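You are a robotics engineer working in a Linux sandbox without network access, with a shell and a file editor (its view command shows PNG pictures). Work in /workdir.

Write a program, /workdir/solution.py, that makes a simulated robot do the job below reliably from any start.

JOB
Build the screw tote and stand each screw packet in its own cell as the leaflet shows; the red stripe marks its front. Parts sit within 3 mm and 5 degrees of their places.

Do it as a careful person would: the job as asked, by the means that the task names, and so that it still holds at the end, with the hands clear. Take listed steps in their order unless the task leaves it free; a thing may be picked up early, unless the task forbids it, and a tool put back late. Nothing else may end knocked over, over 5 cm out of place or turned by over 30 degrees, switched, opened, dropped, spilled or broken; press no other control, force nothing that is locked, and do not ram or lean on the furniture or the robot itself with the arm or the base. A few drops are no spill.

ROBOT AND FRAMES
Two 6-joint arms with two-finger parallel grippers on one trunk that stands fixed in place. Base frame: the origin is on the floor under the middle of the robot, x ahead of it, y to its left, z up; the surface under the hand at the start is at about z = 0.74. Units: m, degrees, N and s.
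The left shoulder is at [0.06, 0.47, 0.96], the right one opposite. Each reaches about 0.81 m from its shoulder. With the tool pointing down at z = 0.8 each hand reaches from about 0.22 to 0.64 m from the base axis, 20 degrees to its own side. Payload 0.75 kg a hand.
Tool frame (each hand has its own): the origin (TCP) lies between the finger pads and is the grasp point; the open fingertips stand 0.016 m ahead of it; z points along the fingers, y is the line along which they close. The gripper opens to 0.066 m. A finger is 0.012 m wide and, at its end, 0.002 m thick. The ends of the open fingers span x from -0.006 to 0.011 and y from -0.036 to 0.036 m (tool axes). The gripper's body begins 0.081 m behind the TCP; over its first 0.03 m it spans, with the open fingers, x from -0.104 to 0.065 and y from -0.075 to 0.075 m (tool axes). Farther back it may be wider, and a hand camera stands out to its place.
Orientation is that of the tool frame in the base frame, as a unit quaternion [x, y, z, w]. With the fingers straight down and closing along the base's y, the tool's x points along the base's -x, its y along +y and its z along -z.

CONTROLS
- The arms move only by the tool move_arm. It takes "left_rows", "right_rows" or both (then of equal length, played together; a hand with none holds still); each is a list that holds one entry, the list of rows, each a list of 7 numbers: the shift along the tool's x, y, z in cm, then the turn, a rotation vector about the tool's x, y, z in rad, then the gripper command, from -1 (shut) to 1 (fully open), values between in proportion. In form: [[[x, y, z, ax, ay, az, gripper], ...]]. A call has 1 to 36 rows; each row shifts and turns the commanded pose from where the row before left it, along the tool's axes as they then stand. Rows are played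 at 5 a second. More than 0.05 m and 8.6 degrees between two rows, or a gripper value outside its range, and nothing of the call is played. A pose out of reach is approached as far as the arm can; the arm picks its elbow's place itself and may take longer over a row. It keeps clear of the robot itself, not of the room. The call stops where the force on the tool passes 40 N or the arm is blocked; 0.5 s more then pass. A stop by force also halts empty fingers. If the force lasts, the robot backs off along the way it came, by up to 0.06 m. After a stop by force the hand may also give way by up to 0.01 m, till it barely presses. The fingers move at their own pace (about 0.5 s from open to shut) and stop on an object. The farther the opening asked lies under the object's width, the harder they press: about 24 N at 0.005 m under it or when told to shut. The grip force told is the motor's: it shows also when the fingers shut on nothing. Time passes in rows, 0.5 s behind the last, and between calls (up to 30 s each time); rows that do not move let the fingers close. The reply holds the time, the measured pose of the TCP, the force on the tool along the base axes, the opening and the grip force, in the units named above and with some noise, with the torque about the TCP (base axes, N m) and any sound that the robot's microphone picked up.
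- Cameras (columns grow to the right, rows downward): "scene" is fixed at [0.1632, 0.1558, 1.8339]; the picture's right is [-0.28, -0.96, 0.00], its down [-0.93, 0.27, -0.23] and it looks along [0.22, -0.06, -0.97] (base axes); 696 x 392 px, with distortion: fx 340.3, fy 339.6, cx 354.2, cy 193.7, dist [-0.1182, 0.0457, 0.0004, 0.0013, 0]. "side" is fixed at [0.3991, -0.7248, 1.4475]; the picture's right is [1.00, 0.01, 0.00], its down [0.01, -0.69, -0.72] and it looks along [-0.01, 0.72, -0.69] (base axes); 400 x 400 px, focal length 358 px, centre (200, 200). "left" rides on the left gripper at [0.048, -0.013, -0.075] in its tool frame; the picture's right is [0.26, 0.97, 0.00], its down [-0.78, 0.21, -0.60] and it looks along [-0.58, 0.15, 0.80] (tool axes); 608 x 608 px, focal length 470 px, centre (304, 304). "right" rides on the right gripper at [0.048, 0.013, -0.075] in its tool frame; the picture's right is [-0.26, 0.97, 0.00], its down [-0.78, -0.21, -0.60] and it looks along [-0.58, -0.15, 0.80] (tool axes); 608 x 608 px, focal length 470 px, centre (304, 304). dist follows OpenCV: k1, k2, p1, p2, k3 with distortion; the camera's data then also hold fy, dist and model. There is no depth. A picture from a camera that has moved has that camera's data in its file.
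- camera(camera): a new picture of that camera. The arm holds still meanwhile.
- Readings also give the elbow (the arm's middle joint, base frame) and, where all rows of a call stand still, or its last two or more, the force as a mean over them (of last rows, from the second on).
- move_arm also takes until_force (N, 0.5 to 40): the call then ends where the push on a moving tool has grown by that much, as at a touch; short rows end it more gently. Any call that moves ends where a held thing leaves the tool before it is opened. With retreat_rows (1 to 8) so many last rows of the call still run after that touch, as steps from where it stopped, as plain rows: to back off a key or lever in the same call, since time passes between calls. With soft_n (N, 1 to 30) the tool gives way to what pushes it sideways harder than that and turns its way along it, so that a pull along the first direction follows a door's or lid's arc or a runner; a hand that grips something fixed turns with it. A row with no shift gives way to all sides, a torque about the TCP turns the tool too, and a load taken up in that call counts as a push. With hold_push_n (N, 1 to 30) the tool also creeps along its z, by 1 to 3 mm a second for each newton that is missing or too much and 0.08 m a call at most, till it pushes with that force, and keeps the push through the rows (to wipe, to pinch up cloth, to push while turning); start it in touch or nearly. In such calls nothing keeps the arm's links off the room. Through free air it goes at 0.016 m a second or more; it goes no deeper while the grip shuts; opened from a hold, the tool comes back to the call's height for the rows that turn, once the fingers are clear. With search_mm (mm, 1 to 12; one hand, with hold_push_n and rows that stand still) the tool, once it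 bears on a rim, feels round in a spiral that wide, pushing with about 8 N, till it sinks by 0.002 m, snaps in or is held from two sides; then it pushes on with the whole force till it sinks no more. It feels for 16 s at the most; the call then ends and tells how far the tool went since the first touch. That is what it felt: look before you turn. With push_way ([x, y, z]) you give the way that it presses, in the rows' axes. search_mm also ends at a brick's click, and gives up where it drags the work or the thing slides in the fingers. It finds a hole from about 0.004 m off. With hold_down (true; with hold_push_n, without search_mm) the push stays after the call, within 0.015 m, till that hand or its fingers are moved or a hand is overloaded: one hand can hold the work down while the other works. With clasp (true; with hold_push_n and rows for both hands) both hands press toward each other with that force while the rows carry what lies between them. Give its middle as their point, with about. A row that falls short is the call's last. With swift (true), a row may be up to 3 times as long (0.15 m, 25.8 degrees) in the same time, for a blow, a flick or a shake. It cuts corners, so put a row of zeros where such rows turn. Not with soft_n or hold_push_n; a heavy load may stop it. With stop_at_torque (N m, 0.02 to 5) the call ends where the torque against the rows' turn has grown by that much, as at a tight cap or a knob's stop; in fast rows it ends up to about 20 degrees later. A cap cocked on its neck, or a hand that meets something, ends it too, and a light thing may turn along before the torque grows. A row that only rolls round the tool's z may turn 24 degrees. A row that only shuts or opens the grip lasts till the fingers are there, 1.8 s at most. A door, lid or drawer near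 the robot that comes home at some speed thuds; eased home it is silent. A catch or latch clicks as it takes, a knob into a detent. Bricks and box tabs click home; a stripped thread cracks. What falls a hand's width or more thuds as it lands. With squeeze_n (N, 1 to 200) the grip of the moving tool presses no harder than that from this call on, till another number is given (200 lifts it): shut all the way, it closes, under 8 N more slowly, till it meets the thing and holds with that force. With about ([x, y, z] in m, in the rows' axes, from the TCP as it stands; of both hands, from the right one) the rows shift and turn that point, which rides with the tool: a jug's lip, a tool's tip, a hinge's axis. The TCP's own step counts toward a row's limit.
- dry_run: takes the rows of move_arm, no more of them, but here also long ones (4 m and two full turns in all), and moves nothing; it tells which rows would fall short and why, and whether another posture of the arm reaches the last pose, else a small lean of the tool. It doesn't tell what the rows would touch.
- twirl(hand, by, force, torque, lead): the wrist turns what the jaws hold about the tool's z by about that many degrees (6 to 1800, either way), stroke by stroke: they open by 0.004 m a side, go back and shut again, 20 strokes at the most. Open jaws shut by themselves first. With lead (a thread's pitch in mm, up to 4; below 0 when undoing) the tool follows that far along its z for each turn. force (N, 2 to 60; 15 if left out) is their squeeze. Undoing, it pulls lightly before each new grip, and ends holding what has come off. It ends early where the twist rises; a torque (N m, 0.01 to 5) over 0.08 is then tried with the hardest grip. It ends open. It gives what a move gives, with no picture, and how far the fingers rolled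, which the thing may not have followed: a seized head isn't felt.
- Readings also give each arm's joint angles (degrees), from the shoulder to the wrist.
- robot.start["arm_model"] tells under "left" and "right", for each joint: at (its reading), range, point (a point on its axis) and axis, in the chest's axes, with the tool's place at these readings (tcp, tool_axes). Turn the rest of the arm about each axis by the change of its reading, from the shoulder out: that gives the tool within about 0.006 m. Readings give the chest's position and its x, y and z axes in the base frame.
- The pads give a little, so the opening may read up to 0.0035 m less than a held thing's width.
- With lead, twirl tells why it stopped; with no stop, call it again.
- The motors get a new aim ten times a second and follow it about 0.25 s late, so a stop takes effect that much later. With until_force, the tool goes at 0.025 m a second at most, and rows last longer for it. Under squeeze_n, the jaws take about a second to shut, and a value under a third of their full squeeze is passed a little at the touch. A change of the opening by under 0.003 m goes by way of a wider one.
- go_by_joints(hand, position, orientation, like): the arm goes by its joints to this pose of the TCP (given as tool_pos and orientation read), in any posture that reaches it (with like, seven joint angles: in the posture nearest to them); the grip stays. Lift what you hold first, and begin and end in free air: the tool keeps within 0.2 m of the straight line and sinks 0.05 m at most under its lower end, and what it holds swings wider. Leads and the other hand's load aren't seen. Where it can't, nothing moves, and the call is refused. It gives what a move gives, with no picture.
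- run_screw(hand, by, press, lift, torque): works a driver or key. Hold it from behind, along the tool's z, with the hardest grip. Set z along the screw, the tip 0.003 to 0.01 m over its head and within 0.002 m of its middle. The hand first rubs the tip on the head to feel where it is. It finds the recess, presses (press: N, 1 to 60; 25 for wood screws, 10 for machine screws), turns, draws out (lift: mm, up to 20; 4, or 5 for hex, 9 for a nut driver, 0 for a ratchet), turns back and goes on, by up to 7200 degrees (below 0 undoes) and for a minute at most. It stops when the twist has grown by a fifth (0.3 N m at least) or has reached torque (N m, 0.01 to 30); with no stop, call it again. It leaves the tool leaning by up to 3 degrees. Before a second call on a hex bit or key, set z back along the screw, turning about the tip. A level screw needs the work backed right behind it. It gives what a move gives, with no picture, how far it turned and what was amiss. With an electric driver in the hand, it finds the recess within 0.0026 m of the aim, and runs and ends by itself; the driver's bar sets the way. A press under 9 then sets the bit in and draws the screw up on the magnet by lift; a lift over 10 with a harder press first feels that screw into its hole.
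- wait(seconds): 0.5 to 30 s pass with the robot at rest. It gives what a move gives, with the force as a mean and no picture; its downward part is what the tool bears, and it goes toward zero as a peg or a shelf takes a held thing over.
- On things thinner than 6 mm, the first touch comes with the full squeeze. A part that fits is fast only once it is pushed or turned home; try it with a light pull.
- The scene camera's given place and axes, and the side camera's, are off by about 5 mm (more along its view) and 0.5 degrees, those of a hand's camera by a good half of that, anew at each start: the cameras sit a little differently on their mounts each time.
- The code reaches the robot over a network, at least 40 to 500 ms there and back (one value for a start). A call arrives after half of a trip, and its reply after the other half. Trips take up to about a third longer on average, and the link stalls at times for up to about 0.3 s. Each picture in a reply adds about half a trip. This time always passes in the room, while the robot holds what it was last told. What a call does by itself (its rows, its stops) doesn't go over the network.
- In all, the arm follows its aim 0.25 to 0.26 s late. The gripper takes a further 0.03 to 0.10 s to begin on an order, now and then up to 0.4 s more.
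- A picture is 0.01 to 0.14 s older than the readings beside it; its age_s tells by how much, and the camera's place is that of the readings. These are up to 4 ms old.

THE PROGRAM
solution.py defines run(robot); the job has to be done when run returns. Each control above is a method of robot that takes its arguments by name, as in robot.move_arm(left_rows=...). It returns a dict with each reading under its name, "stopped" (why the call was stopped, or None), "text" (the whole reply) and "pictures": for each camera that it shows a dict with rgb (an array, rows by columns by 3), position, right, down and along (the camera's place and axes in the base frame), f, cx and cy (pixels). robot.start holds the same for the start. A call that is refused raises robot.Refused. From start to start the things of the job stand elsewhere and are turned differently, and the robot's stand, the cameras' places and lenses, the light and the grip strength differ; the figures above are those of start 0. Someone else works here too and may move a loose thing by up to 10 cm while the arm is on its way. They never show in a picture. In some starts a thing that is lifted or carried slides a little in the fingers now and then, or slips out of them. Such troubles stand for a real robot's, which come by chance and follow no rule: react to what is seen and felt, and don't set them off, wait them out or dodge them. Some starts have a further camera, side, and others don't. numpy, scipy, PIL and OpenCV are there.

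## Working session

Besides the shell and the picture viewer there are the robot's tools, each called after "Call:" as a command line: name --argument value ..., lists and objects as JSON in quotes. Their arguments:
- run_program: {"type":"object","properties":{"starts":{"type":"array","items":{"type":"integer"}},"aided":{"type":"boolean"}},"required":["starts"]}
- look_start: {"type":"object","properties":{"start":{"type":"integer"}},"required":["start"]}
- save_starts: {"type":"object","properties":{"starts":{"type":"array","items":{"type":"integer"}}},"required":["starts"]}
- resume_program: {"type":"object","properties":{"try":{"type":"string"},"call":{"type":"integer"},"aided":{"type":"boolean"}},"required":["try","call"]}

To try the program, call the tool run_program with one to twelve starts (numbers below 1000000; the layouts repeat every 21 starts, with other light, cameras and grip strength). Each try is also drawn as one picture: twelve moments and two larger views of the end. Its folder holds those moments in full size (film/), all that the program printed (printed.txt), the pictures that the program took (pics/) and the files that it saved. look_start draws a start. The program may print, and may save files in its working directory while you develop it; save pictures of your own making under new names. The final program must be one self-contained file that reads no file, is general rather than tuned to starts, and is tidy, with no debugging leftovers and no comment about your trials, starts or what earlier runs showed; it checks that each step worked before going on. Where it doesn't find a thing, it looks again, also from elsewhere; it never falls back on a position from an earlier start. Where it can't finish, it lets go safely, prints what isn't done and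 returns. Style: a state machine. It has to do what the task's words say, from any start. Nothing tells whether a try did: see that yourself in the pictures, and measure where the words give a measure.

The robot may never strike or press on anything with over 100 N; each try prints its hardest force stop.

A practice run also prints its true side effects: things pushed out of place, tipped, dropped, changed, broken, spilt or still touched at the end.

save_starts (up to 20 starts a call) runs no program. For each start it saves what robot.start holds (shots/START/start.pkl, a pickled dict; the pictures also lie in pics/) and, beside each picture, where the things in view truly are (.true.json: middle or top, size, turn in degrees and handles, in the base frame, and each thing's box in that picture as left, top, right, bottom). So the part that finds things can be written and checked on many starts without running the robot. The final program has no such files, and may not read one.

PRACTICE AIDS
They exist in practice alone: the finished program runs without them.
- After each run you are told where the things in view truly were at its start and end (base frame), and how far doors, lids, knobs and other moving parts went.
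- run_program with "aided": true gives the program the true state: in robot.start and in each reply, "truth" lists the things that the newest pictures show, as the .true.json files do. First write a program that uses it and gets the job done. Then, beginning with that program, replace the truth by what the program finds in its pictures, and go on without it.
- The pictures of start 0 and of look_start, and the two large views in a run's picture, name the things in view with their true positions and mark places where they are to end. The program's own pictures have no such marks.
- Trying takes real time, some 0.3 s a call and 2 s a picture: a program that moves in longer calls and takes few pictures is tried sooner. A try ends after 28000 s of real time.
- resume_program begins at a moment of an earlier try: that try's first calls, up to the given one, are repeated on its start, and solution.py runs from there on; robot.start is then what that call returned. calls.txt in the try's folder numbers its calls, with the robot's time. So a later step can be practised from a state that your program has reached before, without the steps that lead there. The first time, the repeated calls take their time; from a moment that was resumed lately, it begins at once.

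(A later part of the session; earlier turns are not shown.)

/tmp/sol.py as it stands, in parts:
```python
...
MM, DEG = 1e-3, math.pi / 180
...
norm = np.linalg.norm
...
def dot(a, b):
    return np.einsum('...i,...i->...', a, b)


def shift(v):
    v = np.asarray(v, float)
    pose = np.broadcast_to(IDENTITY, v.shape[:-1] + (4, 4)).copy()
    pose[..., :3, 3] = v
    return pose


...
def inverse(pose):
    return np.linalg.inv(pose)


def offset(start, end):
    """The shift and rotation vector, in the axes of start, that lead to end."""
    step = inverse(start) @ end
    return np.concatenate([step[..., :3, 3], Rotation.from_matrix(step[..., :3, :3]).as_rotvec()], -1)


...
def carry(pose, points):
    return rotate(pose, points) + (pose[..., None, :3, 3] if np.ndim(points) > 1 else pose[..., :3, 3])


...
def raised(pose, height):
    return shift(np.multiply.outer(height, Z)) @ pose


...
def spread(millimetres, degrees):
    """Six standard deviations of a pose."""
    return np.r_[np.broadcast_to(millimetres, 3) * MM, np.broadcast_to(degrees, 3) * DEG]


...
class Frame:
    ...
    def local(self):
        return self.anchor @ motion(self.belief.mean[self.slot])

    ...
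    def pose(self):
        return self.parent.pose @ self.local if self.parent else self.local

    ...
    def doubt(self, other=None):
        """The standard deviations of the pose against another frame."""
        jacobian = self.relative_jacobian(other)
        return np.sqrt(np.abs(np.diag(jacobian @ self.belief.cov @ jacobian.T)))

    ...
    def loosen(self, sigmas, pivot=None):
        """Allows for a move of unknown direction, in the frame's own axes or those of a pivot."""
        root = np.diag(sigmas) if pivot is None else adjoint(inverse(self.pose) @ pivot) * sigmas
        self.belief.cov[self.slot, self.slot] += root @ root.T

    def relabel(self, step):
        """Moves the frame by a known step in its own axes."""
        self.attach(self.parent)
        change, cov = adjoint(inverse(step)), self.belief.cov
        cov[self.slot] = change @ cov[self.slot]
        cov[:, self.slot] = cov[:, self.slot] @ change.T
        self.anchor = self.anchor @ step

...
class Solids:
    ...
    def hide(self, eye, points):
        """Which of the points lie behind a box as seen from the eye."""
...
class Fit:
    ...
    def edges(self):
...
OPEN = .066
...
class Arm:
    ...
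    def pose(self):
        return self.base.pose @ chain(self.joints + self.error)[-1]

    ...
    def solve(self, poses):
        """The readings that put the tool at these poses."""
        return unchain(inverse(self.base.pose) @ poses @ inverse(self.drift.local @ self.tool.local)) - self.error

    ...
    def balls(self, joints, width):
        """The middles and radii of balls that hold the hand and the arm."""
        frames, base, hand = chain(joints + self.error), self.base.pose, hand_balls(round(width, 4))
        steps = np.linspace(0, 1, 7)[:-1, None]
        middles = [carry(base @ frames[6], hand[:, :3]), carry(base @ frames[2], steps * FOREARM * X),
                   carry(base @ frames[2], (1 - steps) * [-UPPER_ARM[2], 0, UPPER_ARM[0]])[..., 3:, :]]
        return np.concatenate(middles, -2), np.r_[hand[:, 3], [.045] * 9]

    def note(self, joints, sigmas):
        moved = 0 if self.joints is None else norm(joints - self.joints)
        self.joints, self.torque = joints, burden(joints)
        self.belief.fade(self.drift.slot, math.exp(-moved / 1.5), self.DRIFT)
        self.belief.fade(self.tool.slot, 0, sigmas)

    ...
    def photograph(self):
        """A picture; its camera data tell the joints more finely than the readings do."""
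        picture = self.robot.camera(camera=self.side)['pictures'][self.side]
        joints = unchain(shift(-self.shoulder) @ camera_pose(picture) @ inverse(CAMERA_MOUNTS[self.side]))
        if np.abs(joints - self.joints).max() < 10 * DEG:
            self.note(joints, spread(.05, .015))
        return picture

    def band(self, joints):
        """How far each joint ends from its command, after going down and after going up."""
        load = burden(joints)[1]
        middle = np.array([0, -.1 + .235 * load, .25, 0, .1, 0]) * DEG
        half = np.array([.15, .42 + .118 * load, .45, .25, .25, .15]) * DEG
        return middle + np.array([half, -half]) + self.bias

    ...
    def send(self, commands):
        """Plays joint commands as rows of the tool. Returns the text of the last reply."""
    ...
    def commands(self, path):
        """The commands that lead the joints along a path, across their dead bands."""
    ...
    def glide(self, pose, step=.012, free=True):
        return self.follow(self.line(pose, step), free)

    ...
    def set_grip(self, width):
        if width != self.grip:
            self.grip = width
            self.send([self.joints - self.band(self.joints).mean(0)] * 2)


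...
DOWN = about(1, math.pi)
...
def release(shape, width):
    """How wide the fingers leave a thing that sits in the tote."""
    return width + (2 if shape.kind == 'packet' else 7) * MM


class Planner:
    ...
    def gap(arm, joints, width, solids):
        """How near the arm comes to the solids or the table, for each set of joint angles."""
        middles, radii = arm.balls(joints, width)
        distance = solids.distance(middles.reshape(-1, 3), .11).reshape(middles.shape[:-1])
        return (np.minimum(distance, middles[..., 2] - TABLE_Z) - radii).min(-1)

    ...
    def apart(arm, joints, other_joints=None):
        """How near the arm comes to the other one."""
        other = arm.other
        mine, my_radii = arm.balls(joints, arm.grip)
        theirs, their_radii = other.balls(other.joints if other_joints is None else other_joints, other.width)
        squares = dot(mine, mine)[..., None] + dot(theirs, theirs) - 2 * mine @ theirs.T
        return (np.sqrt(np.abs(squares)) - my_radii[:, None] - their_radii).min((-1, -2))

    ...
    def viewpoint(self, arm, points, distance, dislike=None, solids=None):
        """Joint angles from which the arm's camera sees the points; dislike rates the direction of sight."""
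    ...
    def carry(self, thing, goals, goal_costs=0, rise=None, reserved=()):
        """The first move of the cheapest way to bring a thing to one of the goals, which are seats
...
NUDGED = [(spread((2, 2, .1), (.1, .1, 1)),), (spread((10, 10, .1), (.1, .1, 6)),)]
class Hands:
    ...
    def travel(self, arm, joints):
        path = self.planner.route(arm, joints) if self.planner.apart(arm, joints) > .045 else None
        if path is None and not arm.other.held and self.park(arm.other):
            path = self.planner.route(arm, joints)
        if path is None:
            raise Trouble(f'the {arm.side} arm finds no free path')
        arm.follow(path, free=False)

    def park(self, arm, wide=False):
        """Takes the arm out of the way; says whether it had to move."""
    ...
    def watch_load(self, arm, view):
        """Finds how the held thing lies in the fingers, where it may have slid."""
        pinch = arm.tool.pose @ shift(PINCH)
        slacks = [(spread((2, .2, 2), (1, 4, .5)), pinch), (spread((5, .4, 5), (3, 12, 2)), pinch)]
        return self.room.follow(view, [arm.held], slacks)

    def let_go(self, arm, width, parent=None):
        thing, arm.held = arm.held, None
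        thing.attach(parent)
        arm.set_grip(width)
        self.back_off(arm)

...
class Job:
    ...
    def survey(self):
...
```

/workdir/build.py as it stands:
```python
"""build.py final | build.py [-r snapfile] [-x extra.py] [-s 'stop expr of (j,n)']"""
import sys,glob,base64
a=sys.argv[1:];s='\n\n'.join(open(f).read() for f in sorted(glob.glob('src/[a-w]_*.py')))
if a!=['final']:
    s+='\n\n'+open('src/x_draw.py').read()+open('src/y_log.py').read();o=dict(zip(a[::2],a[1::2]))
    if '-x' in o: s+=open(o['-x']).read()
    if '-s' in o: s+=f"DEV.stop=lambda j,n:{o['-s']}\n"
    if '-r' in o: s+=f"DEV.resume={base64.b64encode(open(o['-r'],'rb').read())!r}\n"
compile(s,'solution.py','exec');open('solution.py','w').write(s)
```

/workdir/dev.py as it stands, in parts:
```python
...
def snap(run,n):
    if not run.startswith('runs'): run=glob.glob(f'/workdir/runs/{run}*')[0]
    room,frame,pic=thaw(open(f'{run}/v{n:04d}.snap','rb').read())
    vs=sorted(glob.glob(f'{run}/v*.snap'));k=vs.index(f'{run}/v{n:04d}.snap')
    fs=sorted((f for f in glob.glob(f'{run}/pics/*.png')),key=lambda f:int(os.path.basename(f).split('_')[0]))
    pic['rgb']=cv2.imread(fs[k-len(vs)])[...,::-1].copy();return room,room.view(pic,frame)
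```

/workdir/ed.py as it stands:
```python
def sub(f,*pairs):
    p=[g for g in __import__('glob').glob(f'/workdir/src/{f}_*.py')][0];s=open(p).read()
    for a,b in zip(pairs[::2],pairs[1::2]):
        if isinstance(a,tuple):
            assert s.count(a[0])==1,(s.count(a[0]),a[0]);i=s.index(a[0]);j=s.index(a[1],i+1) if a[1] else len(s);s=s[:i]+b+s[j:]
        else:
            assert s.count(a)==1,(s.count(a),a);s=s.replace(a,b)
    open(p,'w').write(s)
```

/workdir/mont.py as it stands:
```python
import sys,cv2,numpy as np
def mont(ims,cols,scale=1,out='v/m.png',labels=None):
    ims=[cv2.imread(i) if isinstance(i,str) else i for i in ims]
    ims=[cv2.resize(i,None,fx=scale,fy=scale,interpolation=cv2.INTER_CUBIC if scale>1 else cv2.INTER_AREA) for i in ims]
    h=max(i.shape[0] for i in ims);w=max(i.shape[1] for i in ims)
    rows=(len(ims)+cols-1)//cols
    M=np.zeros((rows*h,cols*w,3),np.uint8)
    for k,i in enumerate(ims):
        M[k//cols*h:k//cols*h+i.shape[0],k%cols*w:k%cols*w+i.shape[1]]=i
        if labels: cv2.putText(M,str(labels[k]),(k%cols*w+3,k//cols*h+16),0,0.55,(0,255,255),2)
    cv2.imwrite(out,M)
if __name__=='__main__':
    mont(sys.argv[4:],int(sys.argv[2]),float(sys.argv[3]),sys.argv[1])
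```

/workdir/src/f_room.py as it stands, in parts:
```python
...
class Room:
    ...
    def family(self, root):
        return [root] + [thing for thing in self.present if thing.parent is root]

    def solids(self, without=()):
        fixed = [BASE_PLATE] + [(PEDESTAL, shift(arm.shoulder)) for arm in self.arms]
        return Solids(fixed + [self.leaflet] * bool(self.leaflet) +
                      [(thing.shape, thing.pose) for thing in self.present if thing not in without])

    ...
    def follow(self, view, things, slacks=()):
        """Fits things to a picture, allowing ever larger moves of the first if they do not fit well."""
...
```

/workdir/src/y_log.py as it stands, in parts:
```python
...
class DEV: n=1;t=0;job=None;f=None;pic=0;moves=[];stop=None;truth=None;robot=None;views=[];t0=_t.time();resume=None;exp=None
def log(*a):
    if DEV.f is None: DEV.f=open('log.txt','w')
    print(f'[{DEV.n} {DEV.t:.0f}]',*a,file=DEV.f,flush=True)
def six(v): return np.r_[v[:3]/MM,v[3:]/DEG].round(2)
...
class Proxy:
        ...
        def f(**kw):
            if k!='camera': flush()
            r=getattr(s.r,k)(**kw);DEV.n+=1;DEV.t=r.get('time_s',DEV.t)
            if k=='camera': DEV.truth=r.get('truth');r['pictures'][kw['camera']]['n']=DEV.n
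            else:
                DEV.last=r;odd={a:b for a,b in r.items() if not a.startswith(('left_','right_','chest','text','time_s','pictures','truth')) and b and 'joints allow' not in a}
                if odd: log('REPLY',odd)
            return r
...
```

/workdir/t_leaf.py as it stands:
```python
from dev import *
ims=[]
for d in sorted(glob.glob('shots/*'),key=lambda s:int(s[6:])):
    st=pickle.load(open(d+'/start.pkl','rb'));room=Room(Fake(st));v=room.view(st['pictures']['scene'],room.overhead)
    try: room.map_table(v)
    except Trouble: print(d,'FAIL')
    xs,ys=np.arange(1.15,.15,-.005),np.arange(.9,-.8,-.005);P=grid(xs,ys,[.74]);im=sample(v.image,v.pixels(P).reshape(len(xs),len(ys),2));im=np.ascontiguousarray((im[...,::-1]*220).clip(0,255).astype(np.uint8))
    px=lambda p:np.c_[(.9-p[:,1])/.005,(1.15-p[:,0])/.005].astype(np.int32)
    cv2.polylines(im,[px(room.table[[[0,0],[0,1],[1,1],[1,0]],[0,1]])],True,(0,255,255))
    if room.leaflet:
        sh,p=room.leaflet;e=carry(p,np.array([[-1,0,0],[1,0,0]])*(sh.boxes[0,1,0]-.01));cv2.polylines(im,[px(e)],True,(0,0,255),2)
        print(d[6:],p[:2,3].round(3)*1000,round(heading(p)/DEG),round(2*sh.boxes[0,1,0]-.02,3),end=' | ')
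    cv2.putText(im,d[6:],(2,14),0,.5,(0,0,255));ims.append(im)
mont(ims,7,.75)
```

View /workdir/runs/012_start0/film.png

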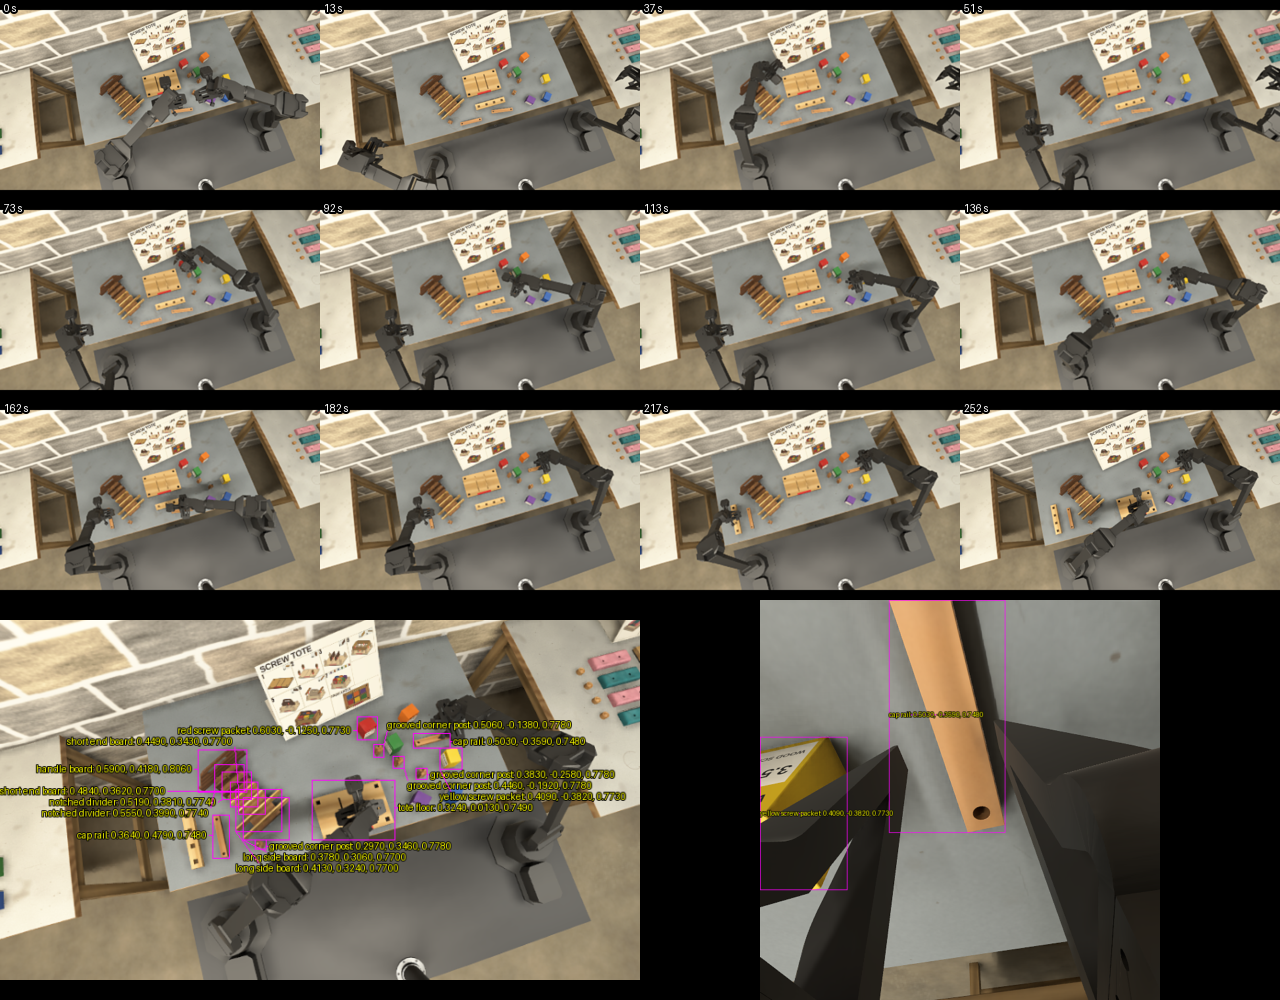

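```bash
cd /workdir
python3 - <<'E'
from ed import sub
sub('e',"""            self.note(joints, spread(.05, .015))
""","""            self.note(joints, spread(.05, .015))
            self.learn(.85)
""",
("        before, goal = self.joints, path[-1]","    def line"),'''        text = self.send(commands + [commands[-1], self.neutral(path[-1])])
        self.lesson = (self.bias, path[-1], way) if free else None
        self.learn(.5)
        return text

    def learn(self, share):
        if self.lesson:
            bias, goal, way = self.lesson
            self.bias = bias + share * np.clip(self.joints - goal, -.6 * DEG, .6 * DEG) * [way < 0, way > 0]

''',
"self.other = self.held = self.joints = self.command = None","self.other = self.held = self.joints = self.command = self.lesson = None\n        self.claims = []    # joint angles that the other arm has to leave room for",
'''    def sync(self):''','''    def neutral(self, joints):
        return joints - self.band(joints).mean(0)

    def sync(self):''',
"joints = self.joints - self.band(self.joints).mean(0)\n        pose","joints = self.neutral(self.joints)\n        pose",
"self.send([self.joints - self.band(self.joints).mean(0)] * 2)","self.send([self.neutral(self.joints)] * 2)",
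"        points = [self.command]\n","        points, self.lesson = [self.command], None\n")
sub('g',"def apart(arm, joints, other_joints=None):","def apart(arm, joints):",
"""        theirs, their_radii = other.balls(other.joints if other_joints is None else other_joints, other.width)
""","""        theirs, their_radii = other.balls(np.array([other.joints, *other.claims]), other.width)
        theirs, their_radii = np.concatenate(theirs), np.tile(their_radii, len(theirs))
""")
E
cat > x1.py <<'E'
def insert(self, move, seat):
    room, arm = self.room, move.arm
    thing, floor = arm.held, room.floor
    sym=min(thing.shape.symmetries,key=lambda s:norm(offset(floor.pose@seat.local@s,move.target)))
    thing.relabel(inverse(sym))
    def tool_for(h): return raised(floor.pose @ seat.local, h) @ inverse(thing.local)
    def err(): return six(offset(floor.pose@seat.local,thing.pose))
    def look(*arms):
        for v in room.look(*arms):
            room.follow(v,room.family(floor),NUDGED)
            self.watch_load(arm,v)
        log('  ERR',err(),'sd',six(thing.doubt(floor)))
    self.travel(arm, arm.solve(tool_for(seat.entry + .015)))
    look(arm)
    arm.claims=[arm.solve(tool_for(0))]
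    low=thing.shape.edges[:,0];low=low[low[:,2]<low[:,2].min()+.004]
    pts=carry(raised(floor.pose@seat.local,seat.entry+.001),low)
    j,c=self.planner.viewpoint(arm.other,pts,.11+thing.shape.size,lambda s,p:8*(s[:,2]+.6)**2,room.solids([thing]))
    log('view cost',c)
    self.travel(arm.other,j);arm.other.set_grip(OPEN);arm.claims=[]
    look(arm.other)
    for h in (.008,.004,.002,.001):
        arm.glide(tool_for(seat.entry+h),.003);look(arm,arm.other)
    arm.glide(tool_for(seat.entry-.004),.0015,free=False);look(arm,arm.other)
    arm.glide(tool_for(0),.003,free=False);look(arm,arm.other)
    for d in (.01,.03):
        log(arm.glide(tool_for(-d),.005,free=False));look(arm,arm.other)
    arm.send([arm.neutral(arm.joints)]*2)
    self.let_go(arm,release(thing.shape,move.width),floor)
    thing.loosen(spread(.5,1))
    for v in room.look(arm,arm.other): room.follow(v,room.family(floor))
    log('  FINAL',err(),'sd',six(thing.doubt(floor)));log([(t['name'],t['centre'],t.get('turn')) for t in DEV.truth])
    raise KeyboardInterrupt
Hands.insert=insert
E
python3 build.py -r runs/012_start0/s0101_choose.snap -x x1.py; grep "fit@\|sight@" runs/012_start0/log.txt | awk '{print $3,$4,$5,$6,$7}' | grep fit | awk '{printf "%s %s %s %s; ", $1,$2,$(NF-1),$NF}' | cut -c1-3000; cat shots/0/pics/000_scene.true.json | head -c 600
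```

```text
fit@6 floor q0.95 z1; fit@6 rack q0.96 z26; fit@8 floor q0.96 z3; fit@10 floor q0.97 z1; fit@10 rack q0.88 z22; fit@12 floor q0.97 z1; fit@14 floor q0.95 z0; fit@17 floor q0.92 z1; fit@17 rack q0.99 z6; fit@19 floor q0.97 z1; fit@19 red n92 q0.82; fit@19 post q0.91 z1; fit@21 floor q0.97 z1; fit@21 rack q0.93 z4; fit@23 floor q0.97 z1; fit@27 floor q1.00 z1; fit@27 red n62 q0.84; fit@27 post q0.93 z14; fit@27 post q0.95 z3; fit@29 floor q0.99 z2; fit@29 post q0.96 z0; fit@37 post q0.94 z1; fit@43 holder q1.00 z1; fit@43 rail q0.99 z0; fit@43 rail q0.99 z1; fit@45 post q0.95 z2; fit@45 rail q1.00 z0; fit@53 rail q1.00 z7; fit@60 holder q0.99 z2; fit@60 rail q1.00 z0; fit@69 rail q0.97 z0; fit@76 holder q1.00 z1; fit@84 holder q0.99 z30; fit@91 floor q1.00 z1; 
{"time_s": 0.0, "things": [{"name": "tote floor", "centre": [0.514, 0.067, 0.749], "size": [0.25, 0.16, 0.018], "yaw": -91.0, "tilt": 0, "foot_top_z": [0.74, 0.758], "box": [309, 127, 394, 192]}, {"name": "grooved corner post", "centre": [0.297, 0.346, 0.778], "size": [0.022, 0.022, 0.077], "yaw": -127.0, "tilt": 0, "foot_top_z": [0.74, 0.817], "box": [277, 239, 289, 249]}, {"name": "grooved corner post", "centre": [0.374, -0.128, 0.778], "size": [0.022, 0.022, 0.077], "yaw": -45.0, "tilt": 0, "foot_top_z": [0.74, 0.817], "box": [416, 174, 425, 186]}, {"name": "grooved corner post", "centre": 
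```

Call:
resume_program --try "012_start0" --call 100 --aided true

```text
start 0: the program ran to its end; ended at 252 s after 0 calls; force stops 0; side effects: tt block was pushed out of place; picture: runs/013_start0/film.png
truly, at the start (base frame, m): tote floor middle [0.514, 0.067, 0.749], turned -91.0 degrees; grooved corner post middle [0.297, 0.346, 0.778], turned -127.0 degrees; grooved corner post middle [0.374, -0.128, 0.778], turned -45.0 degrees; grooved corner post middle [0.506, -0.138, 0.778], turned -160.0 degrees; grooved corner post middle [0.446, -0.192, 0.778], turned -165.0 degrees; long side board middle [0.378, 0.306, 0.77], turned -62.0 degrees; short end board middle [0.449, 0.343, 0.77], turned -62.0 degrees; notched divider middle [0.519, 0.381, 0.774], turned -62.0 degrees; cap rail middle [0.264, 0.212, 0.748], turned -92.0 degrees; long side board middle [0.413, 0.324, 0.77], turned -62.0 degrees; short end board middle [0.484, 0.362, 0.77], turned -62.0 degrees; notched divider middle [0.555, 0.399, 0.774], turned -62.0 degrees; cap rail middle [0.28, -0.015, 0.748], turned -99.0 degrees; handle board middle [0.59, 0.418, 0.806], turned -62.0 degrees; red screw packet middle [0.603, -0.125, 0.773], turned -74.0 degrees; yellow screw packet middle [0.409, -0.382, 0.773], turned 177.0 degrees
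truly, at the end (base frame, m): tote floor middle [0.324, 0.013, 0.749], turned -90.0 degrees; grooved corner post middle [0.297, 0.346, 0.778], turned -127.0 degrees; grooved corner post middle [0.383, -0.258, 0.778], turned 179.0 degrees; grooved corner post middle [0.506, -0.138, 0.778], turned -160.0 degrees; grooved corner post middle [0.446, -0.192, 0.778], turned -165.0 degrees; long side board middle [0.378, 0.306, 0.77], turned -62.0 degrees; short end board middle [0.449, 0.343, 0.77], turned -62.0 degrees; notched divider middle [0.519, 0.381, 0.774], turned -62.0 degrees; cap rail middle [0.364, 0.479, 0.748], turned 180.0 degrees; long side board middle [0.413, 0.324, 0.77], turned -62.0 degrees; short end board middle [0.484, 0.362, 0.77], turned -62.0 degrees; notched divider middle [0.555, 0.399, 0.774], turned -62.0 degrees; cap rail middle [0.503, -0.359, 0.748], turned 90.0 degrees; handle board middle [0.59, 0.418, 0.806], turned -62.0 degrees; red screw packet middle [0.603, -0.125, 0.773], turned -74.0 degrees; yellow screw packet middle [0.409, -0.382, 0.773], turned 177.0 degrees
  File "solution.py", line 1597, in pick
    self.travel(arm, arm.solve(ready))
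    ~~~~~~~~~~~^^^^^^^^^^^^^^^^^^^^^^^
  File "solution.py", line 1524, in travel
    path = self.planner.route(arm, joints) if self.planner.apart(arm, joints) > .045 else None
                                              ~~~~~~~~~~~~~~~~~~^^^^^^^^^^^^^
  File "solution.py", line 1332, in apart
    theirs, their_radii = other.balls(np.array([other.joints, *other.claims]), other.width)
                                                               ^^^^^^^^^^^^
AttributeError: 'Arm' object has no attribute 'claims'
```

```bash
cd /workdir && echo "Arm.claims=[];Arm.lesson=None" >> src/x_draw.py && python3 build.py -r runs/012_start0/s0101_choose.snap -x x1.py
```

```text
(no output)
```

Call:
resume_program --try "012_start0" --call 100 --aided true

```text
start 0: the program ran to its end; ended at 282 s after 12 calls; force stops 0; side effects: tt block was pushed out of place; tt post2 is still touched; picture: runs/014_start0/film.png
truly, at the start (base frame, m): tote floor middle [0.514, 0.067, 0.749], turned -91.0 degrees; grooved corner post middle [0.297, 0.346, 0.778], turned -127.0 degrees; grooved corner post middle [0.374, -0.128, 0.778], turned -45.0 degrees; grooved corner post middle [0.506, -0.138, 0.778], turned -160.0 degrees; grooved corner post middle [0.446, -0.192, 0.778], turned -165.0 degrees; long side board middle [0.378, 0.306, 0.77], turned -62.0 degrees; short end board middle [0.449, 0.343, 0.77], turned -62.0 degrees; notched divider middle [0.519, 0.381, 0.774], turned -62.0 degrees; cap rail middle [0.264, 0.212, 0.748], turned -92.0 degrees; long side board middle [0.413, 0.324, 0.77], turned -62.0 degrees; short end board middle [0.484, 0.362, 0.77], turned -62.0 degrees; notched divider middle [0.555, 0.399, 0.774], turned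 -62.0 degrees; cap rail middle [0.28, -0.015, 0.748], turned -99.0 degrees; handle board middle [0.59, 0.418, 0.806], turned -62.0 degrees; red screw packet middle [0.603, -0.125, 0.773], turned -74.0 degrees; yellow screw packet middle [0.409, -0.382, 0.773], turned 177.0 degrees
truly, at the end (base frame, m): tote floor middle [0.324, 0.013, 0.749], turned -90.0 degrees; grooved corner post middle [0.297, 0.346, 0.778], turned -127.0 degrees; grooved corner post middle [0.383, -0.258, 0.778], turned 179.0 degrees; grooved corner post middle [0.264, -0.093, 0.813], turned -180.0 degrees; grooved corner post middle [0.446, -0.192, 0.778], turned -165.0 degrees; long side board middle [0.378, 0.306, 0.77], turned -62.0 degrees; short end board middle [0.449, 0.343, 0.77], turned -62.0 degrees; notched divider middle [0.519, 0.381, 0.774], turned -62.0 degrees; cap rail middle [0.364, 0.479, 0.748], turned 180.0 degrees; long side board middle [0.413, 0.324, 0.77], turned -62.0 degrees; short end board middle [0.484, 0.362, 0.77], turned -62.0 degrees; notched divider middle [0.555, 0.399, 0.774], turned -62.0 degrees; cap rail middle [0.503, -0.359, 0.748], turned 90.0 degrees; handle board middle [0.59, 0.418, 0.806], turned -62.0 degrees; red screw packet middle [0.603, -0.125, 0.773], turned -74.0 degrees; yellow screw packet middle [0.409, -0.382, 0.773], turned 177.0 degrees
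s)
                ~~~^^^
  File "solution.py", line 1839, in insert
    self.hands.insert(self.move, seat)
    ~~~~~~~~~~~~~~~~~^^^^^^^^^^^^^^^^^
  File "solution.py", line 1958, in insert
    j,c=self.planner.viewpoint(arm.other,pts,.11+thing.shape.size,lambda s,p:8*(s[:,2]+.6)**2,room.solids([thing]))
        ~~~~~~~~~~~~~~~~~~~~~~^^^^^^^^^^^^^^^^^^^^^^^^^^^^^^^^^^^^^^^^^^^^^^^^^^^^^^^^^^^^^^^^^^^^^^^^^^^^^^^^^^^^^
  File "solution.py", line 1409, in viewpoint
    raise Trouble(f'the {arm.side} hand finds no place to look from')
<run_path>.Trouble: the left hand finds no place to look from
```

```bash
cd /workdir && cut -c1-700 runs/014_start0/log.txt | grep -v "^left_\|^right_\|^chest"
```

```text
[1 0] STATE choose holder real 1 cpu 0
[1 0]   PLAN post right from [ 503. -139.  779.] to [261. -95. 758.] lean 0 0 at [ 0.  0. 30.] w 0.022 final True (np.float64(0.0), np.int64(0)) 0.3s
[1 0] STATE pick post real 2 cpu 1
[2 260]       move right rows31 to [ 502.2 -137.2  846.6] err [ 0.2 -0.9 -0.1] dq [-0.05 -0.02  0.06 -0.11  0.04  0.06] w 0.0331
[4 261]     fit@4 floor n73 q1.00 z1 [ 1.4 -1.1 -0.3  0.  -0.1 -0.2]
[4 261]     fit@4 post n48 q1.00 z2 [-0.5  0.3 -0.  -0.3  0.  -0.1]
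[6 265]       move right rows3 to [ 501.6 -135.5  821.6] err [-0.6 -0.6 -0.3] dq [ 0.01  0.02  0.02 -0.06  0.19  0.01] w 0.0331
[7 268]       move right rows4 to [ 502.5 -135.5  795.8] err [ 0.3 -0.5 -1.1] dq [-0.    0.18 -0.13 -0.17  0.07  0.09] w 0.0331
[8 269]       move right rows1 to [ 502.  -135.2  797.2] err [-0.3 -0.2  0.3] dq [-0.   -0.23  0.39  0.01 -0.3   0.  ] w 0.0331
[10 272]       move right rows5 to [ 502.2 -135.1  823.7] err [0.4 0.2 0.7] dq [-0.    0.01 -0.17 -0.01  0.1   0.  ] w 0.0211
[10 272] STATE insert post real 17 cpu 1
[11 278]       move left rows19 to [271.2 551.3 999.6] err [ 1.2  1.3 -0.4] dq [ 0.24  0.7  -0.44 -0.03  0.24  0.26] w 0.0644
[12 281]       move right rows10 to [260.7 -90.  831.4] err [0.6 2.  0.5] dq [ 0.    0.2  -0.45  0.13  0.12  0.29] w 0.0211
[13 281]     fit@13 floor n84 q1.00 z1 [-0.4 -0.4 -0.1 -0.   0.1  0. ]
[13 281]     fit@13 post n39 q1.00 z2 [ 0.2  0.2  0.6 -0.2 -0.5  0.6]
[13 281]   ERR [ 0.66  1.7  30.07 -0.2  -0.49  0.24] sd [0.2  0.17 0.39 0.15 0.22 0.38]
[13 281] TROUBLE the left hand finds no place to look from
[13 281] Traceback (most recent call last):
  File "solution.py", line 1937, in run
    DEV.exp(job) if DEV.exp else job.run()
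                                 ~~~~~~~^^
  File "solution.py", line 1734, in run
    self.state = self.state()
                 ~~~~~~~~~~^^
  File "solution.py", line 1900, in <lambda>
    old=getattr(cls,name);new=lambda s,*a,**k:fn(old,s,*a,**k);new.__name__=name;setattr(cls,name,new)
                                              ~~^^^^^^^^^^^^^^
  File "solution.py", line 1927, in _
    try: return old(s)
                ~~~^^^
  File "solution.py", line 1839, in insert
    self.hands.insert(self.move, seat)
    ~~~~~~~~~~~~~~~~~^^^^^^^^^^^^^^^^^
  File "solution.py", line 1958, in insert
    j,c=self.planner.viewpoint(arm.other,pts,.11+thing.shape.size,lambda s,p:8*(s[:,2]+.6)**2,room.solids([thing]))
        ~~~~~~~~~~~~~~~~~~~~~~^^^^^^^^^^^^^^^^^^^^^^^^^^^^^^^^^^^^^^^^^^^^^^^^^^^^^^^^^^^^^^^^^^^^^^^^^^^^^^^^^^^^^
  File "solution.py", line 1409, in viewpoint
    raise Trouble(f'the {arm.side} hand finds no place to look from')
<run_path>.Trouble: the left hand finds no place to look from

[13 281] END real 27
```

```bash
cd /workdir && python3 - <<'E'
from ed import sub
sub('g',("        for i in np.argsort(costs)[:400]:","        if best is None:"),'''        for batch in np.array_split(np.argsort(costs), 80):
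            batch = batch[costs[batch] < least]
            if not len(batch):
                break
            free = (self.apart(arm, joints[batch]) > .05) & (self.gap(arm, joints[batch], OPEN, obstacles) > margin)
            for i in batch[free]:
                eye = (poses[i] @ arm.camera.local)[:3, 3]
                rays = points - eye
                nearest = eye + np.clip((middles - eye) @ rays.T / dot(rays, rays), 0, 1)[..., None] * rays
                hidden = (norm(nearest - middles[:, None], axis=2) < radii[:, None]).any(0)
                cost = costs[i] + 4 * np.mean(hidden | (solids or obstacles).hide(eye, points))
                if cost < least:
                    best, least = joints[i], cost
''')
sub('y',"except Exception: log(_tb.format_exc());print(_tb.format_exc()[-600:])","except Exception as e: log('CRASH',repr(e),[f'{f.name}:{f.line}' for f in _tb.extract_tb(e.__traceback__) if f.name not in('_','<lambda>','run')][-3:]);print('CRASH',repr(e))")
E
python3 build.py -r runs/012_start0/s0101_choose.snap -x x1.py
```

```text
(no output)
```

Call:
resume_program --try "012_start0" --call 100 --aided true

```text
start 0: the program ran to its end; ended at 325 s after 46 calls; force stops 0; side effects: tt block was pushed out of place; picture: runs/015_start0/film.png
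truly, at the start (base frame, m): tote floor middle [0.514, 0.067, 0.749], turned -91.0 degrees; grooved corner post middle [0.297, 0.346, 0.778], turned -127.0 degrees; grooved corner post middle [0.374, -0.128, 0.778], turned -45.0 degrees; grooved corner post middle [0.506, -0.138, 0.778], turned -160.0 degrees; grooved corner post middle [0.446, -0.192, 0.778], turned -165.0 degrees; long side board middle [0.378, 0.306, 0.77], turned -62.0 degrees; short end board middle [0.449, 0.343, 0.77], turned -62.0 degrees; notched divider middle [0.519, 0.381, 0.774], turned -62.0 degrees; cap rail middle [0.264, 0.212, 0.748], turned -92.0 degrees; long side board middle [0.413, 0.324, 0.77], turned -62.0 degrees; short end board middle [0.484, 0.362, 0.77], turned -62.0 degrees; notched divider middle [0.555, 0.399, 0.774], turned -62.0 degrees; cap rail middle [0.28, -0.015, 0.748], turned -99.0 degrees; handle board middle [0.59, 0.418, 0.806], turned -62.0 degrees; red screw packet middle [0.603, -0.125, 0.773], turned -74.0 degrees; yellow screw packet middle [0.409, -0.382, 0.773], turned 177.0 degrees
truly, at the end (base frame, m): tote floor middle [0.324, 0.014, 0.749], turned -89.0 degrees; grooved corner post middle [0.297, 0.346, 0.778], turned -127.0 degrees; grooved corner post middle [0.383, -0.258, 0.778], turned 179.0 degrees; grooved corner post middle [0.264, -0.094, 0.782], turned -179.0 degrees; grooved corner post middle [0.446, -0.192, 0.778], turned -165.0 degrees; long side board middle [0.378, 0.306, 0.77], turned -62.0 degrees; short end board middle [0.449, 0.343, 0.77], turned -62.0 degrees; notched divider middle [0.519, 0.381, 0.774], turned -62.0 degrees; cap rail middle [0.364, 0.479, 0.748], turned 180.0 degrees; long side board middle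 [0.413, 0.324, 0.77], turned -62.0 degrees; short end board middle [0.484, 0.362, 0.77], turned -62.0 degrees; notched divider middle [0.555, 0.399, 0.774], turned -62.0 degrees; cap rail middle [0.503, -0.359, 0.748], turned 90.0 degrees; handle board middle [0.59, 0.418, 0.806], turned -62.0 degrees; red screw packet middle [0.603, -0.125, 0.773], turned -74.0 degrees; yellow screw packet middle [0.409, -0.382, 0.773], turned 177.0 degrees
```

```bash
cd /workdir && cut -c1-500 runs/015_start0/log.txt | grep -v "^left_\|^right_[toej]\|^chest" | tail -n +12
```

```text
[12 276]       move right rows5 to [ 502.8 -135.3  822.7] err [1.1 0.4 0.7] dq [-0.01  0.02 -0.18 -0.08 -0.1  -0.06] w 0.0211
[12 276] STATE insert post real 20 cpu 1
[13 281]       move left rows19 to [271.5 551.2 999.8] err [ 1.5  1.3 -0.3] dq [-0.04  0.58 -0.38  0.24  0.07 -0.35] w 0.0644
[14 284]       move right rows10 to [260.9 -91.4 830.5] err [0.9 1.  0.5] dq [-0.05  0.13 -0.35  0.01  0.2   0.12] w 0.0211
[15 284]     fit@15 floor n83 q1.00 z0 [-0.3 -0.2 -0.2 -0.   0.   0. ]
[15 284]     fit@15 post n39 q0.97 z1 [ 0.2 -0.1  0.1 -0.2 -0.4  0.6]
[15 284]   ERR [ 0.97  0.62 29.71 -0.26 -0.42  0.45] sd [0.19 0.17 0.39 0.15 0.22 0.38]
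[15 284] view cost 2.1265923881244384
[16 290]       move left rows19 to [362.5  27.7 846.8] err [ 0.8  1.2 -2.9] dq [ 0.03  0.3  -0.21  0.47  0.06 -0.19] w 0.0644
[18 292]     fit@18 floor n95 q0.91 z1 [-0.3 -0.2  0.2 -0.1  0.   0. ]
[18 292]     fit@18 post n80 q0.93 z1 [-0.2 -0.2  0.5  0.   0.  -0.2]
[18 292]   ERR [ 1.06  0.7  30.56 -0.13 -0.48  0.31] sd [0.22 0.24 0.17 0.15 0.19 0.31]
[19 294]       move right rows4 to [260.4 -90.8 822.5] err [0.  1.4 0.2] dq [ 0.01  0.22 -0.44  0.21  0.31 -0.07] w 0.0211
[21 294]     fit@20 floor n91 q0.99 z0 [-0.1 -0.   0.   0.   0.  -0. ]
[21 294]     fit@20 post n39 q0.97 z0 [-0.   0.  -0.  -0.   0.   0.1]
[21 294]     fit@21 floor n90 q0.89 z0 [-0.   0.   0.1 -0.   0.   0. ]
[21 294]     fit@21 post n82 q0.89 z3 [ 0.1 -0.2  0.3  0.  -0.  -0.1]
[21 294]   ERR [-0.01  1.25 22.16 -0.1   0.17  0.02] sd [0.11 0.08 0.1  0.1  0.13 0.22]
[22 297]       move right rows2 to [260.6 -91.9 818.3] err [0.3 0.3 0.1] dq [ 0.01  0.01 -0.02 -0.08 -0.07  0.09] w 0.0211
[24 297]     fit@23 floor n94 q0.99 z1 [ 0.1 -0.1 -0.  -0.  -0.   0. ]
[24 297]     fit@23 post n39 q0.97 z0 [-0.  0. -0. -0.  0.  0.]
[24 297]     fit@24 floor n89 q0.91 z0 [-0. -0. -0.  0. -0. -0.]
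[24 297]     fit@24 post n81 q0.89 z0 [-0.   0.  -0.1  0.  -0.  -0. ]
[24 297]   ERR [-0.18 -0.36 17.91 -0.14  0.03  0.06] sd [0.09 0.07 0.09 0.09 0.11 0.18]
[25 300]       move right rows1 to [260.8 -90.9 816.6] err [0.5 1.3 0.3] dq [-0.01  0.09 -0.24  0.1  -0.01  0.19] w 0.0211
[27 300]     fit@26 floor n88 q1.00 z0 [-0.   0.1 -0.   0.  -0.  -0. ]
[27 300]     fit@26 post n39 q0.95 z0 [-0.  0. -0. -0.  0.  0.]
[27 300]     fit@27 floor n86 q0.90 z0 [-0.  0.  0.  0. -0. -0.]
[27 300]     fit@27 post n81 q0.90 z0 [ 0. -0.  0. -0. -0. -0.]
[27 300]   ERR [ 0.55  0.87 15.81  0.03 -0.06 -0.24] sd [0.09 0.07 0.08 0.08 0.1  0.16]
[28 303]       move right rows1 to [259.5 -92.4 814.9] err [-0.8 -0.2 -0.4] dq [ 0.   -0.03  0.15  0.2  -0.12  0.07] w 0.0211
[30 303]     fit@29 floor n94 q0.99 z4 [-0.1 -0.2  0.  -0.   0.   0. ]
[30 303]     fit@29 post n39 q0.97 z0 [ 0.  0. -0.  0. -0.  0.]
[30 303]     fit@30 floor n85 q0.89 z0 [ 0.  0.  0.  0. -0. -0.]
[30 303]     fit@30 post n81 q0.88 z1 [ 0.  -0.1  0.  -0.   0.   0. ]
[30 303]   ERR [-0.85 -0.55 14.41 -0.05  0.05 -0.21] sd [0.08 0.06 0.08 0.07 0.09 0.14]
[31 306]       move right rows4 to [260.8 -91.4 811.3] err [0.6 0.7 1. ] dq [ 0.02 -0.06 -0.12 -0.13  0.01  0.08] w 0.0211
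[33 306]     fit@32 floor n91 q0.99 z2 [-0.   0.1 -0.   0.  -0.  -0. ]
[33 306]     fit@32 post n35 q0.97 z0 [-0.  0. -0. -0.  0.  0.]
[33 306]     fit@33 floor n82 q0.89 z0 [-0.  0. -0.  0.  0. -0.]
[33 306]     fit@33 post n70 q0.91 z1 [-0.  -0.1  0.1 -0.   0.  -0. ]
[33 306]   ERR [ 0.29  0.58 10.46  0.01 -0.1   0.02] sd [0.08 0.06 0.08 0.07 0.09 0.13]
[34 310]       move right rows4 to [260.7 -91.6 801.1] err [0.4 0.6 0.5] dq [-0.03 -0.02 -0.09  0.06 -0.02 -0.12] w 0.0211
[36 310]     fit@35 floor n89 q0.99 z1 [ 0.   0.  -0.1 -0.  -0.  -0. ]
[36 310]     fit@35 post n35 q0.97 z0 [-0. -0. -0. -0.  0. -0.]
[36 310]     fit@36 floor n77 q0.86 z0 [-0.  0. -0.  0.  0. -0.]
[36 310]     fit@36 post n65 q0.95 z0 [-0.  -0.1  0.  -0.   0.   0. ]
[36 310]   ERR [-0.27  0.48  0.36  0.02  0.13  0.06] sd [0.08 0.07 0.08 0.06 0.08 0.12]
[37 313]       move right rows3 to [261.1 -89.7 800.3] err [0.9 2.6 9.8] dq [ 0.13 -1.21 -0.17 -0.24  0.56  0.18] w 0.0211
[37 313] time_s: 312.9
right_wrist_force: [-4.8, -8.1, 11.9]
right_ft_torque: [-0.16, -0.02, 0.02]
right_width: 0.0211
right_grip_force: 24.3
right joints allow a turn about the tool's z of: [200.0, -140.0]
[39 313]     fit@38 floor n89 q0.99 z0 [-0. -0. -0. -0. -0.  0.]
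[39 313]     fit@38 post n35 q1.00 z2 [-0.6 -2.1  0.8 -3.4  1.2  0.1]
[39 313]     fit@39 floor n76 q0.86 z1 [-0.1 -0.   0.   0.   0.   0. ]
[39 313]     fit@39 post n63 q0.97 z0 [-0.  -0.2  0.2 -0.  -0.  -0.1]
[39 313]   ERR [ 0.16  0.56  0.71 -2.84  0.71  0.09] sd [0.13 0.11 0.12 0.16 0.17 0.27]
[40 317]       move right rows8 to [260.2 -84.4 783.7] err [ 0.2  8.2 13.8] dq [ 0.38 -1.49 -0.7   0.31  0.69  0.07] w 0.0215
[40 317] time_s: 317.1
right_wrist_force: [-2.7, -0.3, 15.0]
right_ft_torque: [-0.15, 0.23, -0.05]
right_width: 0.0215
right_grip_force: 23.7
right joints allow a turn about the tool's z of: [200.0, -140.0]
[42 317]     fit@41 floor n90 q0.88 z7 [-0.3  0.4  0.   0.  -0.  -0. ]
[42 317]     fit@41 post n52 q0.94 z19 [ 0.1 -7.8 16.7 -4.5  0.6  0.9]
[42 317]     fit@42 floor n76 q0.86 z1 [-0.1  0.1 -0.   0.   0.   0. ]
[42 317]     fit@42 post n26 q0.96 z1 [-0.1 -0.1  0.2  0.1  0.   0.1]
[42 317]   ERR [ 0.08  0.36  0.49 -3.1   0.05  1.14] sd [0.11 0.14 0.17 0.23 0.14 0.26]
[45 324]       move right rows6 to [259.  -86.5 836.2] err [0.  1.5 1.1] dq [ 0.09  0.05 -0.34 -0.01  0.22  0.03] w 0.0293
[47 324]     fit@46 floor n164 q0.96 z11 [-0.2 -0.   0.2  0.   0.   0. ]
[47 324]     fit@47 floor n207 q0.90 z2 [-0.1 -0.  -0.   0.   0.  -0. ]
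[47 324]   FINAL [ 0.04 -0.15  0.63 -0.28  0.13  0.62] sd [0.11 0.11 0.09 0.15 0.13 0.23]
[47 324] [('tote floor', [0.324, 0.014, 0.749], None), ('grooved corner post', [0.297, 0.346, 0.778], None), ('grooved corner post', [0.383, -0.258, 0.778], None), ('grooved corner post', [0.264, -0.094, 0.782], None), ('grooved corner post', [0.446, -0.192, 0.778], None), ('long side board', [0.378, 0.306, 0.77], None), ('short end board', [0.449, 0.343, 0.77], None), ('notched divider', [0.519, 0.381, 0.774], None), ('cap rail', [0.364, 0.479, 0.748], None), ('long side board', [0.413, 0.324, 
[47 324] END real 91
```

```bash
cd /workdir && cat > x2.py <<'E'
def exp(job):
    room=job.room;out=[];R=np.random.default_rng(1)
    for a in room.arms: job.hands.park(a)
    for a,ps in zip(room.arms,([(.34,.08,.9),(.3,.4,.95)],[(.33,.04,.9),(.42,-.3,.9)])):
        for k,p in enumerate(ps):
            job.hands.travel(a,a.solve(shift(p)@DOWN));a.photograph();a.bias=np.zeros((2,6))
            for i in range(48 if k==0 else 16):
                q=a.joints;b=a.band(q);half=(b[0]-b[1])/2
                u=R.choice([-1,1],6)*(half*R.choice([1,1,1,.7],6)+R.uniform(-.12,.4,6)*DEG)
                c=a.neutral(q)+u;dwell=(2,4,8)[i%3];goal=q+np.sign(u)*np.maximum(abs(u)-half,0)
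                last=c if i%4==3 else a.neutral(goal)
                t=DEV.t;a.send([c]*dwell+[last]);r=DEV.last;a.photograph()
                out.append(dict(side=a.side,k=k,q=q,c=c,last=last,dwell=dwell,hold=i%4==3,q1=a.joints,dt=DEV.t-t,F=r[a.side+'_wrist_force'],T=r[a.side+'_ft_torque']))
        job.hands.park(a)
    pickle.dump(out,open('small.pkl','wb'))
DEV.exp=exp
E
python3 build.py -x x2.py
```

```text
(no output)
```

Call:
run_program --starts '[0,9]' --aided true

```text
start 0: the program ran to its end; ended at 371 s after 270 calls; force stops 0; side effects: none; picture: runs/016_start0/film.png
truly, at the start (base frame, m): tote floor middle [0.514, 0.067, 0.749], turned -91.0 degrees; grooved corner post middle [0.297, 0.346, 0.778], turned -127.0 degrees; grooved corner post middle [0.374, -0.128, 0.778], turned -45.0 degrees; grooved corner post middle [0.506, -0.138, 0.778], turned -160.0 degrees; grooved corner post middle [0.446, -0.192, 0.778], turned -165.0 degrees; long side board middle [0.378, 0.306, 0.77], turned -62.0 degrees; short end board middle [0.449, 0.343, 0.77], turned -62.0 degrees; notched divider middle [0.519, 0.381, 0.774], turned -62.0 degrees; cap rail middle [0.264, 0.212, 0.748], turned -92.0 degrees; long side board middle [0.413, 0.324, 0.77], turned -62.0 degrees; short end board middle [0.484, 0.362, 0.77], turned -62.0 degrees; notched divider middle [0.555, 0.399, 0.774], turned -62.0 degrees; cap rail middle [0.28, -0.015, 0.748], turned -99.0 degrees; handle board middle [0.59, 0.418, 0.806], turned -62.0 degrees; red screw packet middle [0.603, -0.125, 0.773], turned -74.0 degrees; yellow screw packet middle [0.409, -0.382, 0.773], turned 177.0 degrees
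truly, at the end (base frame, m): tote floor middle [0.514, 0.067, 0.749], turned -91.0 degrees; grooved corner post middle [0.297, 0.346, 0.778], turned -127.0 degrees; grooved corner post middle [0.374, -0.128, 0.778], turned -45.0 degrees; grooved corner post middle [0.506, -0.138, 0.778], turned -160.0 degrees; grooved corner post middle [0.446, -0.192, 0.778], turned -165.0 degrees; long side board middle [0.378, 0.306, 0.77], turned -62.0 degrees; short end board middle [0.449, 0.343, 0.77], turned -62.0 degrees; notched divider middle [0.519, 0.381, 0.774], turned -62.0 degrees; cap rail middle [0.264, 0.212, 0.748], turned -92.0 degrees; long side board middle [0.413, 0.324, 0.77], turned -62.0 degrees; short end board middle [0.484, 0.362, 0.77], turned -62.0 degrees; notched divider middle [0.555, 0.399, 0.774], turned -62.0 degrees; cap rail middle [0.28, -0.015, 0.748], turned -99.0 degrees; handle board middle [0.59, 0.418, 0.806], turned -62.0 degrees; red screw packet middle [0.603, -0.125, 0.773], turned -74.0 degrees; yellow screw packet middle [0.409, -0.382, 0.773], turned 177.0 degrees

start 9: the program ran to its end; ended at 335 s after 270 calls; force stops 0; side effects: none; picture: runs/016_start9/film.png
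truly, at the start (base frame, m): tote floor middle [0.549, 0.023, 0.749], turned -88.0 degrees; grooved corner post middle [0.498, 0.232, 0.778], turned 147.0 degrees; grooved corner post middle [0.354, 0.144, 0.778], turned 145.0 degrees; grooved corner post middle [0.675, -0.165, 0.778], turned -136.0 degrees; grooved corner post middle [0.394, 0.225, 0.778], turned -11.0 degrees; long side board middle [0.369, 0.356, 0.77], turned -90.0 degrees; short end board middle [0.449, 0.356, 0.77], turned -90.0 degrees; notched divider middle [0.529, 0.356, 0.774], turned -90.0 degrees; cap rail middle [0.307, 0.128, 0.748], turned 93.0 degrees; long side board middle [0.409, 0.356, 0.77], turned -90.0 degrees; short end board middle [0.489, 0.356, 0.77], turned -90.0 degrees; notched divider middle [0.569, 0.356, 0.774], turned -90.0 degrees; cap rail middle [0.375, -0.188, 0.748], turned 2.0 degrees; handle board middle [0.609, 0.356, 0.806], turned -90.0 degrees; red screw packet middle [0.485, -0.274, 0.773], turned 81.0 degrees; yellow screw packet middle [0.568, -0.194, 0.773], turned 125.0 degrees
truly, at the end (base frame, m): tote floor middle [0.549, 0.023, 0.749], turned -88.0 degrees; grooved corner post middle [0.498, 0.232, 0.778], turned 147.0 degrees; grooved corner post middle [0.354, 0.144, 0.778], turned 145.0 degrees; grooved corner post middle [0.675, -0.165, 0.778], turned -136.0 degrees; grooved corner post middle [0.394, 0.225, 0.778], turned -11.0 degrees; long side board middle [0.369, 0.356, 0.77], turned -90.0 degrees; short end board middle [0.449, 0.356, 0.77], turned -90.0 degrees; notched divider middle [0.529, 0.356, 0.774], turned -90.0 degrees; cap rail middle [0.307, 0.128, 0.748], turned 93.0 degrees; long side board middle [0.409,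 0.356, 0.77], turned -90.0 degrees; short end board middle [0.489, 0.356, 0.77], turned -90.0 degrees; notched divider middle [0.569, 0.356, 0.774], turned -90.0 degrees; cap rail middle [0.375, -0.188, 0.748], turned 2.0 degrees; handle board middle [0.609, 0.356, 0.806], turned -90.0 degrees; red screw packet middle [0.485, -0.274, 0.773], turned 81.0 degrees; yellow screw packet middle [0.568, -0.194, 0.773], turned 125.0 degrees
```

```bash
cd /workdir && cat plot.py; python3 mont.py v/m.png 2 1 runs/015_start0/o00{29,30,46,47}.jpg
```

```text
import numpy as np,cv2
def plot(series,title='',w=600,h=220):
    im=np.full((h,w,3),255,np.uint8);lo=min(np.min(s) for s in series);hi=max(np.max(s) for s in series);hi+=1e-9
    Y=lambda v:int(h-10-(v-lo)/(hi-lo)*(h-25))
    st=10**np.floor(np.log10((hi-lo)/2));st*=1 if (hi-lo)/st<8 else 2 if (hi-lo)/st<14 else 5
    for g in np.arange(np.ceil(lo/st)*st,hi,st): cv2.line(im,(30,Y(g)),(w,Y(g)),(215,215,215));cv2.putText(im,'%.3g'%round(g,6),(0,Y(g)+4),0,.35,(0,0,0))
    for s,c in zip(series,[(255,0,0),(0,0,255),(0,150,0),(200,0,200),(0,150,200),(0,0,0)]):
        P=np.array([[35+i*(w-40)/max(1,len(s)-1),Y(v)] for i,v in enumerate(s)],np.int32);cv2.polylines(im,[P],False,c,1,cv2.LINE_AA)
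    cv2.putText(im,title,(40,12),0,.45,(0,0,0));return im
```

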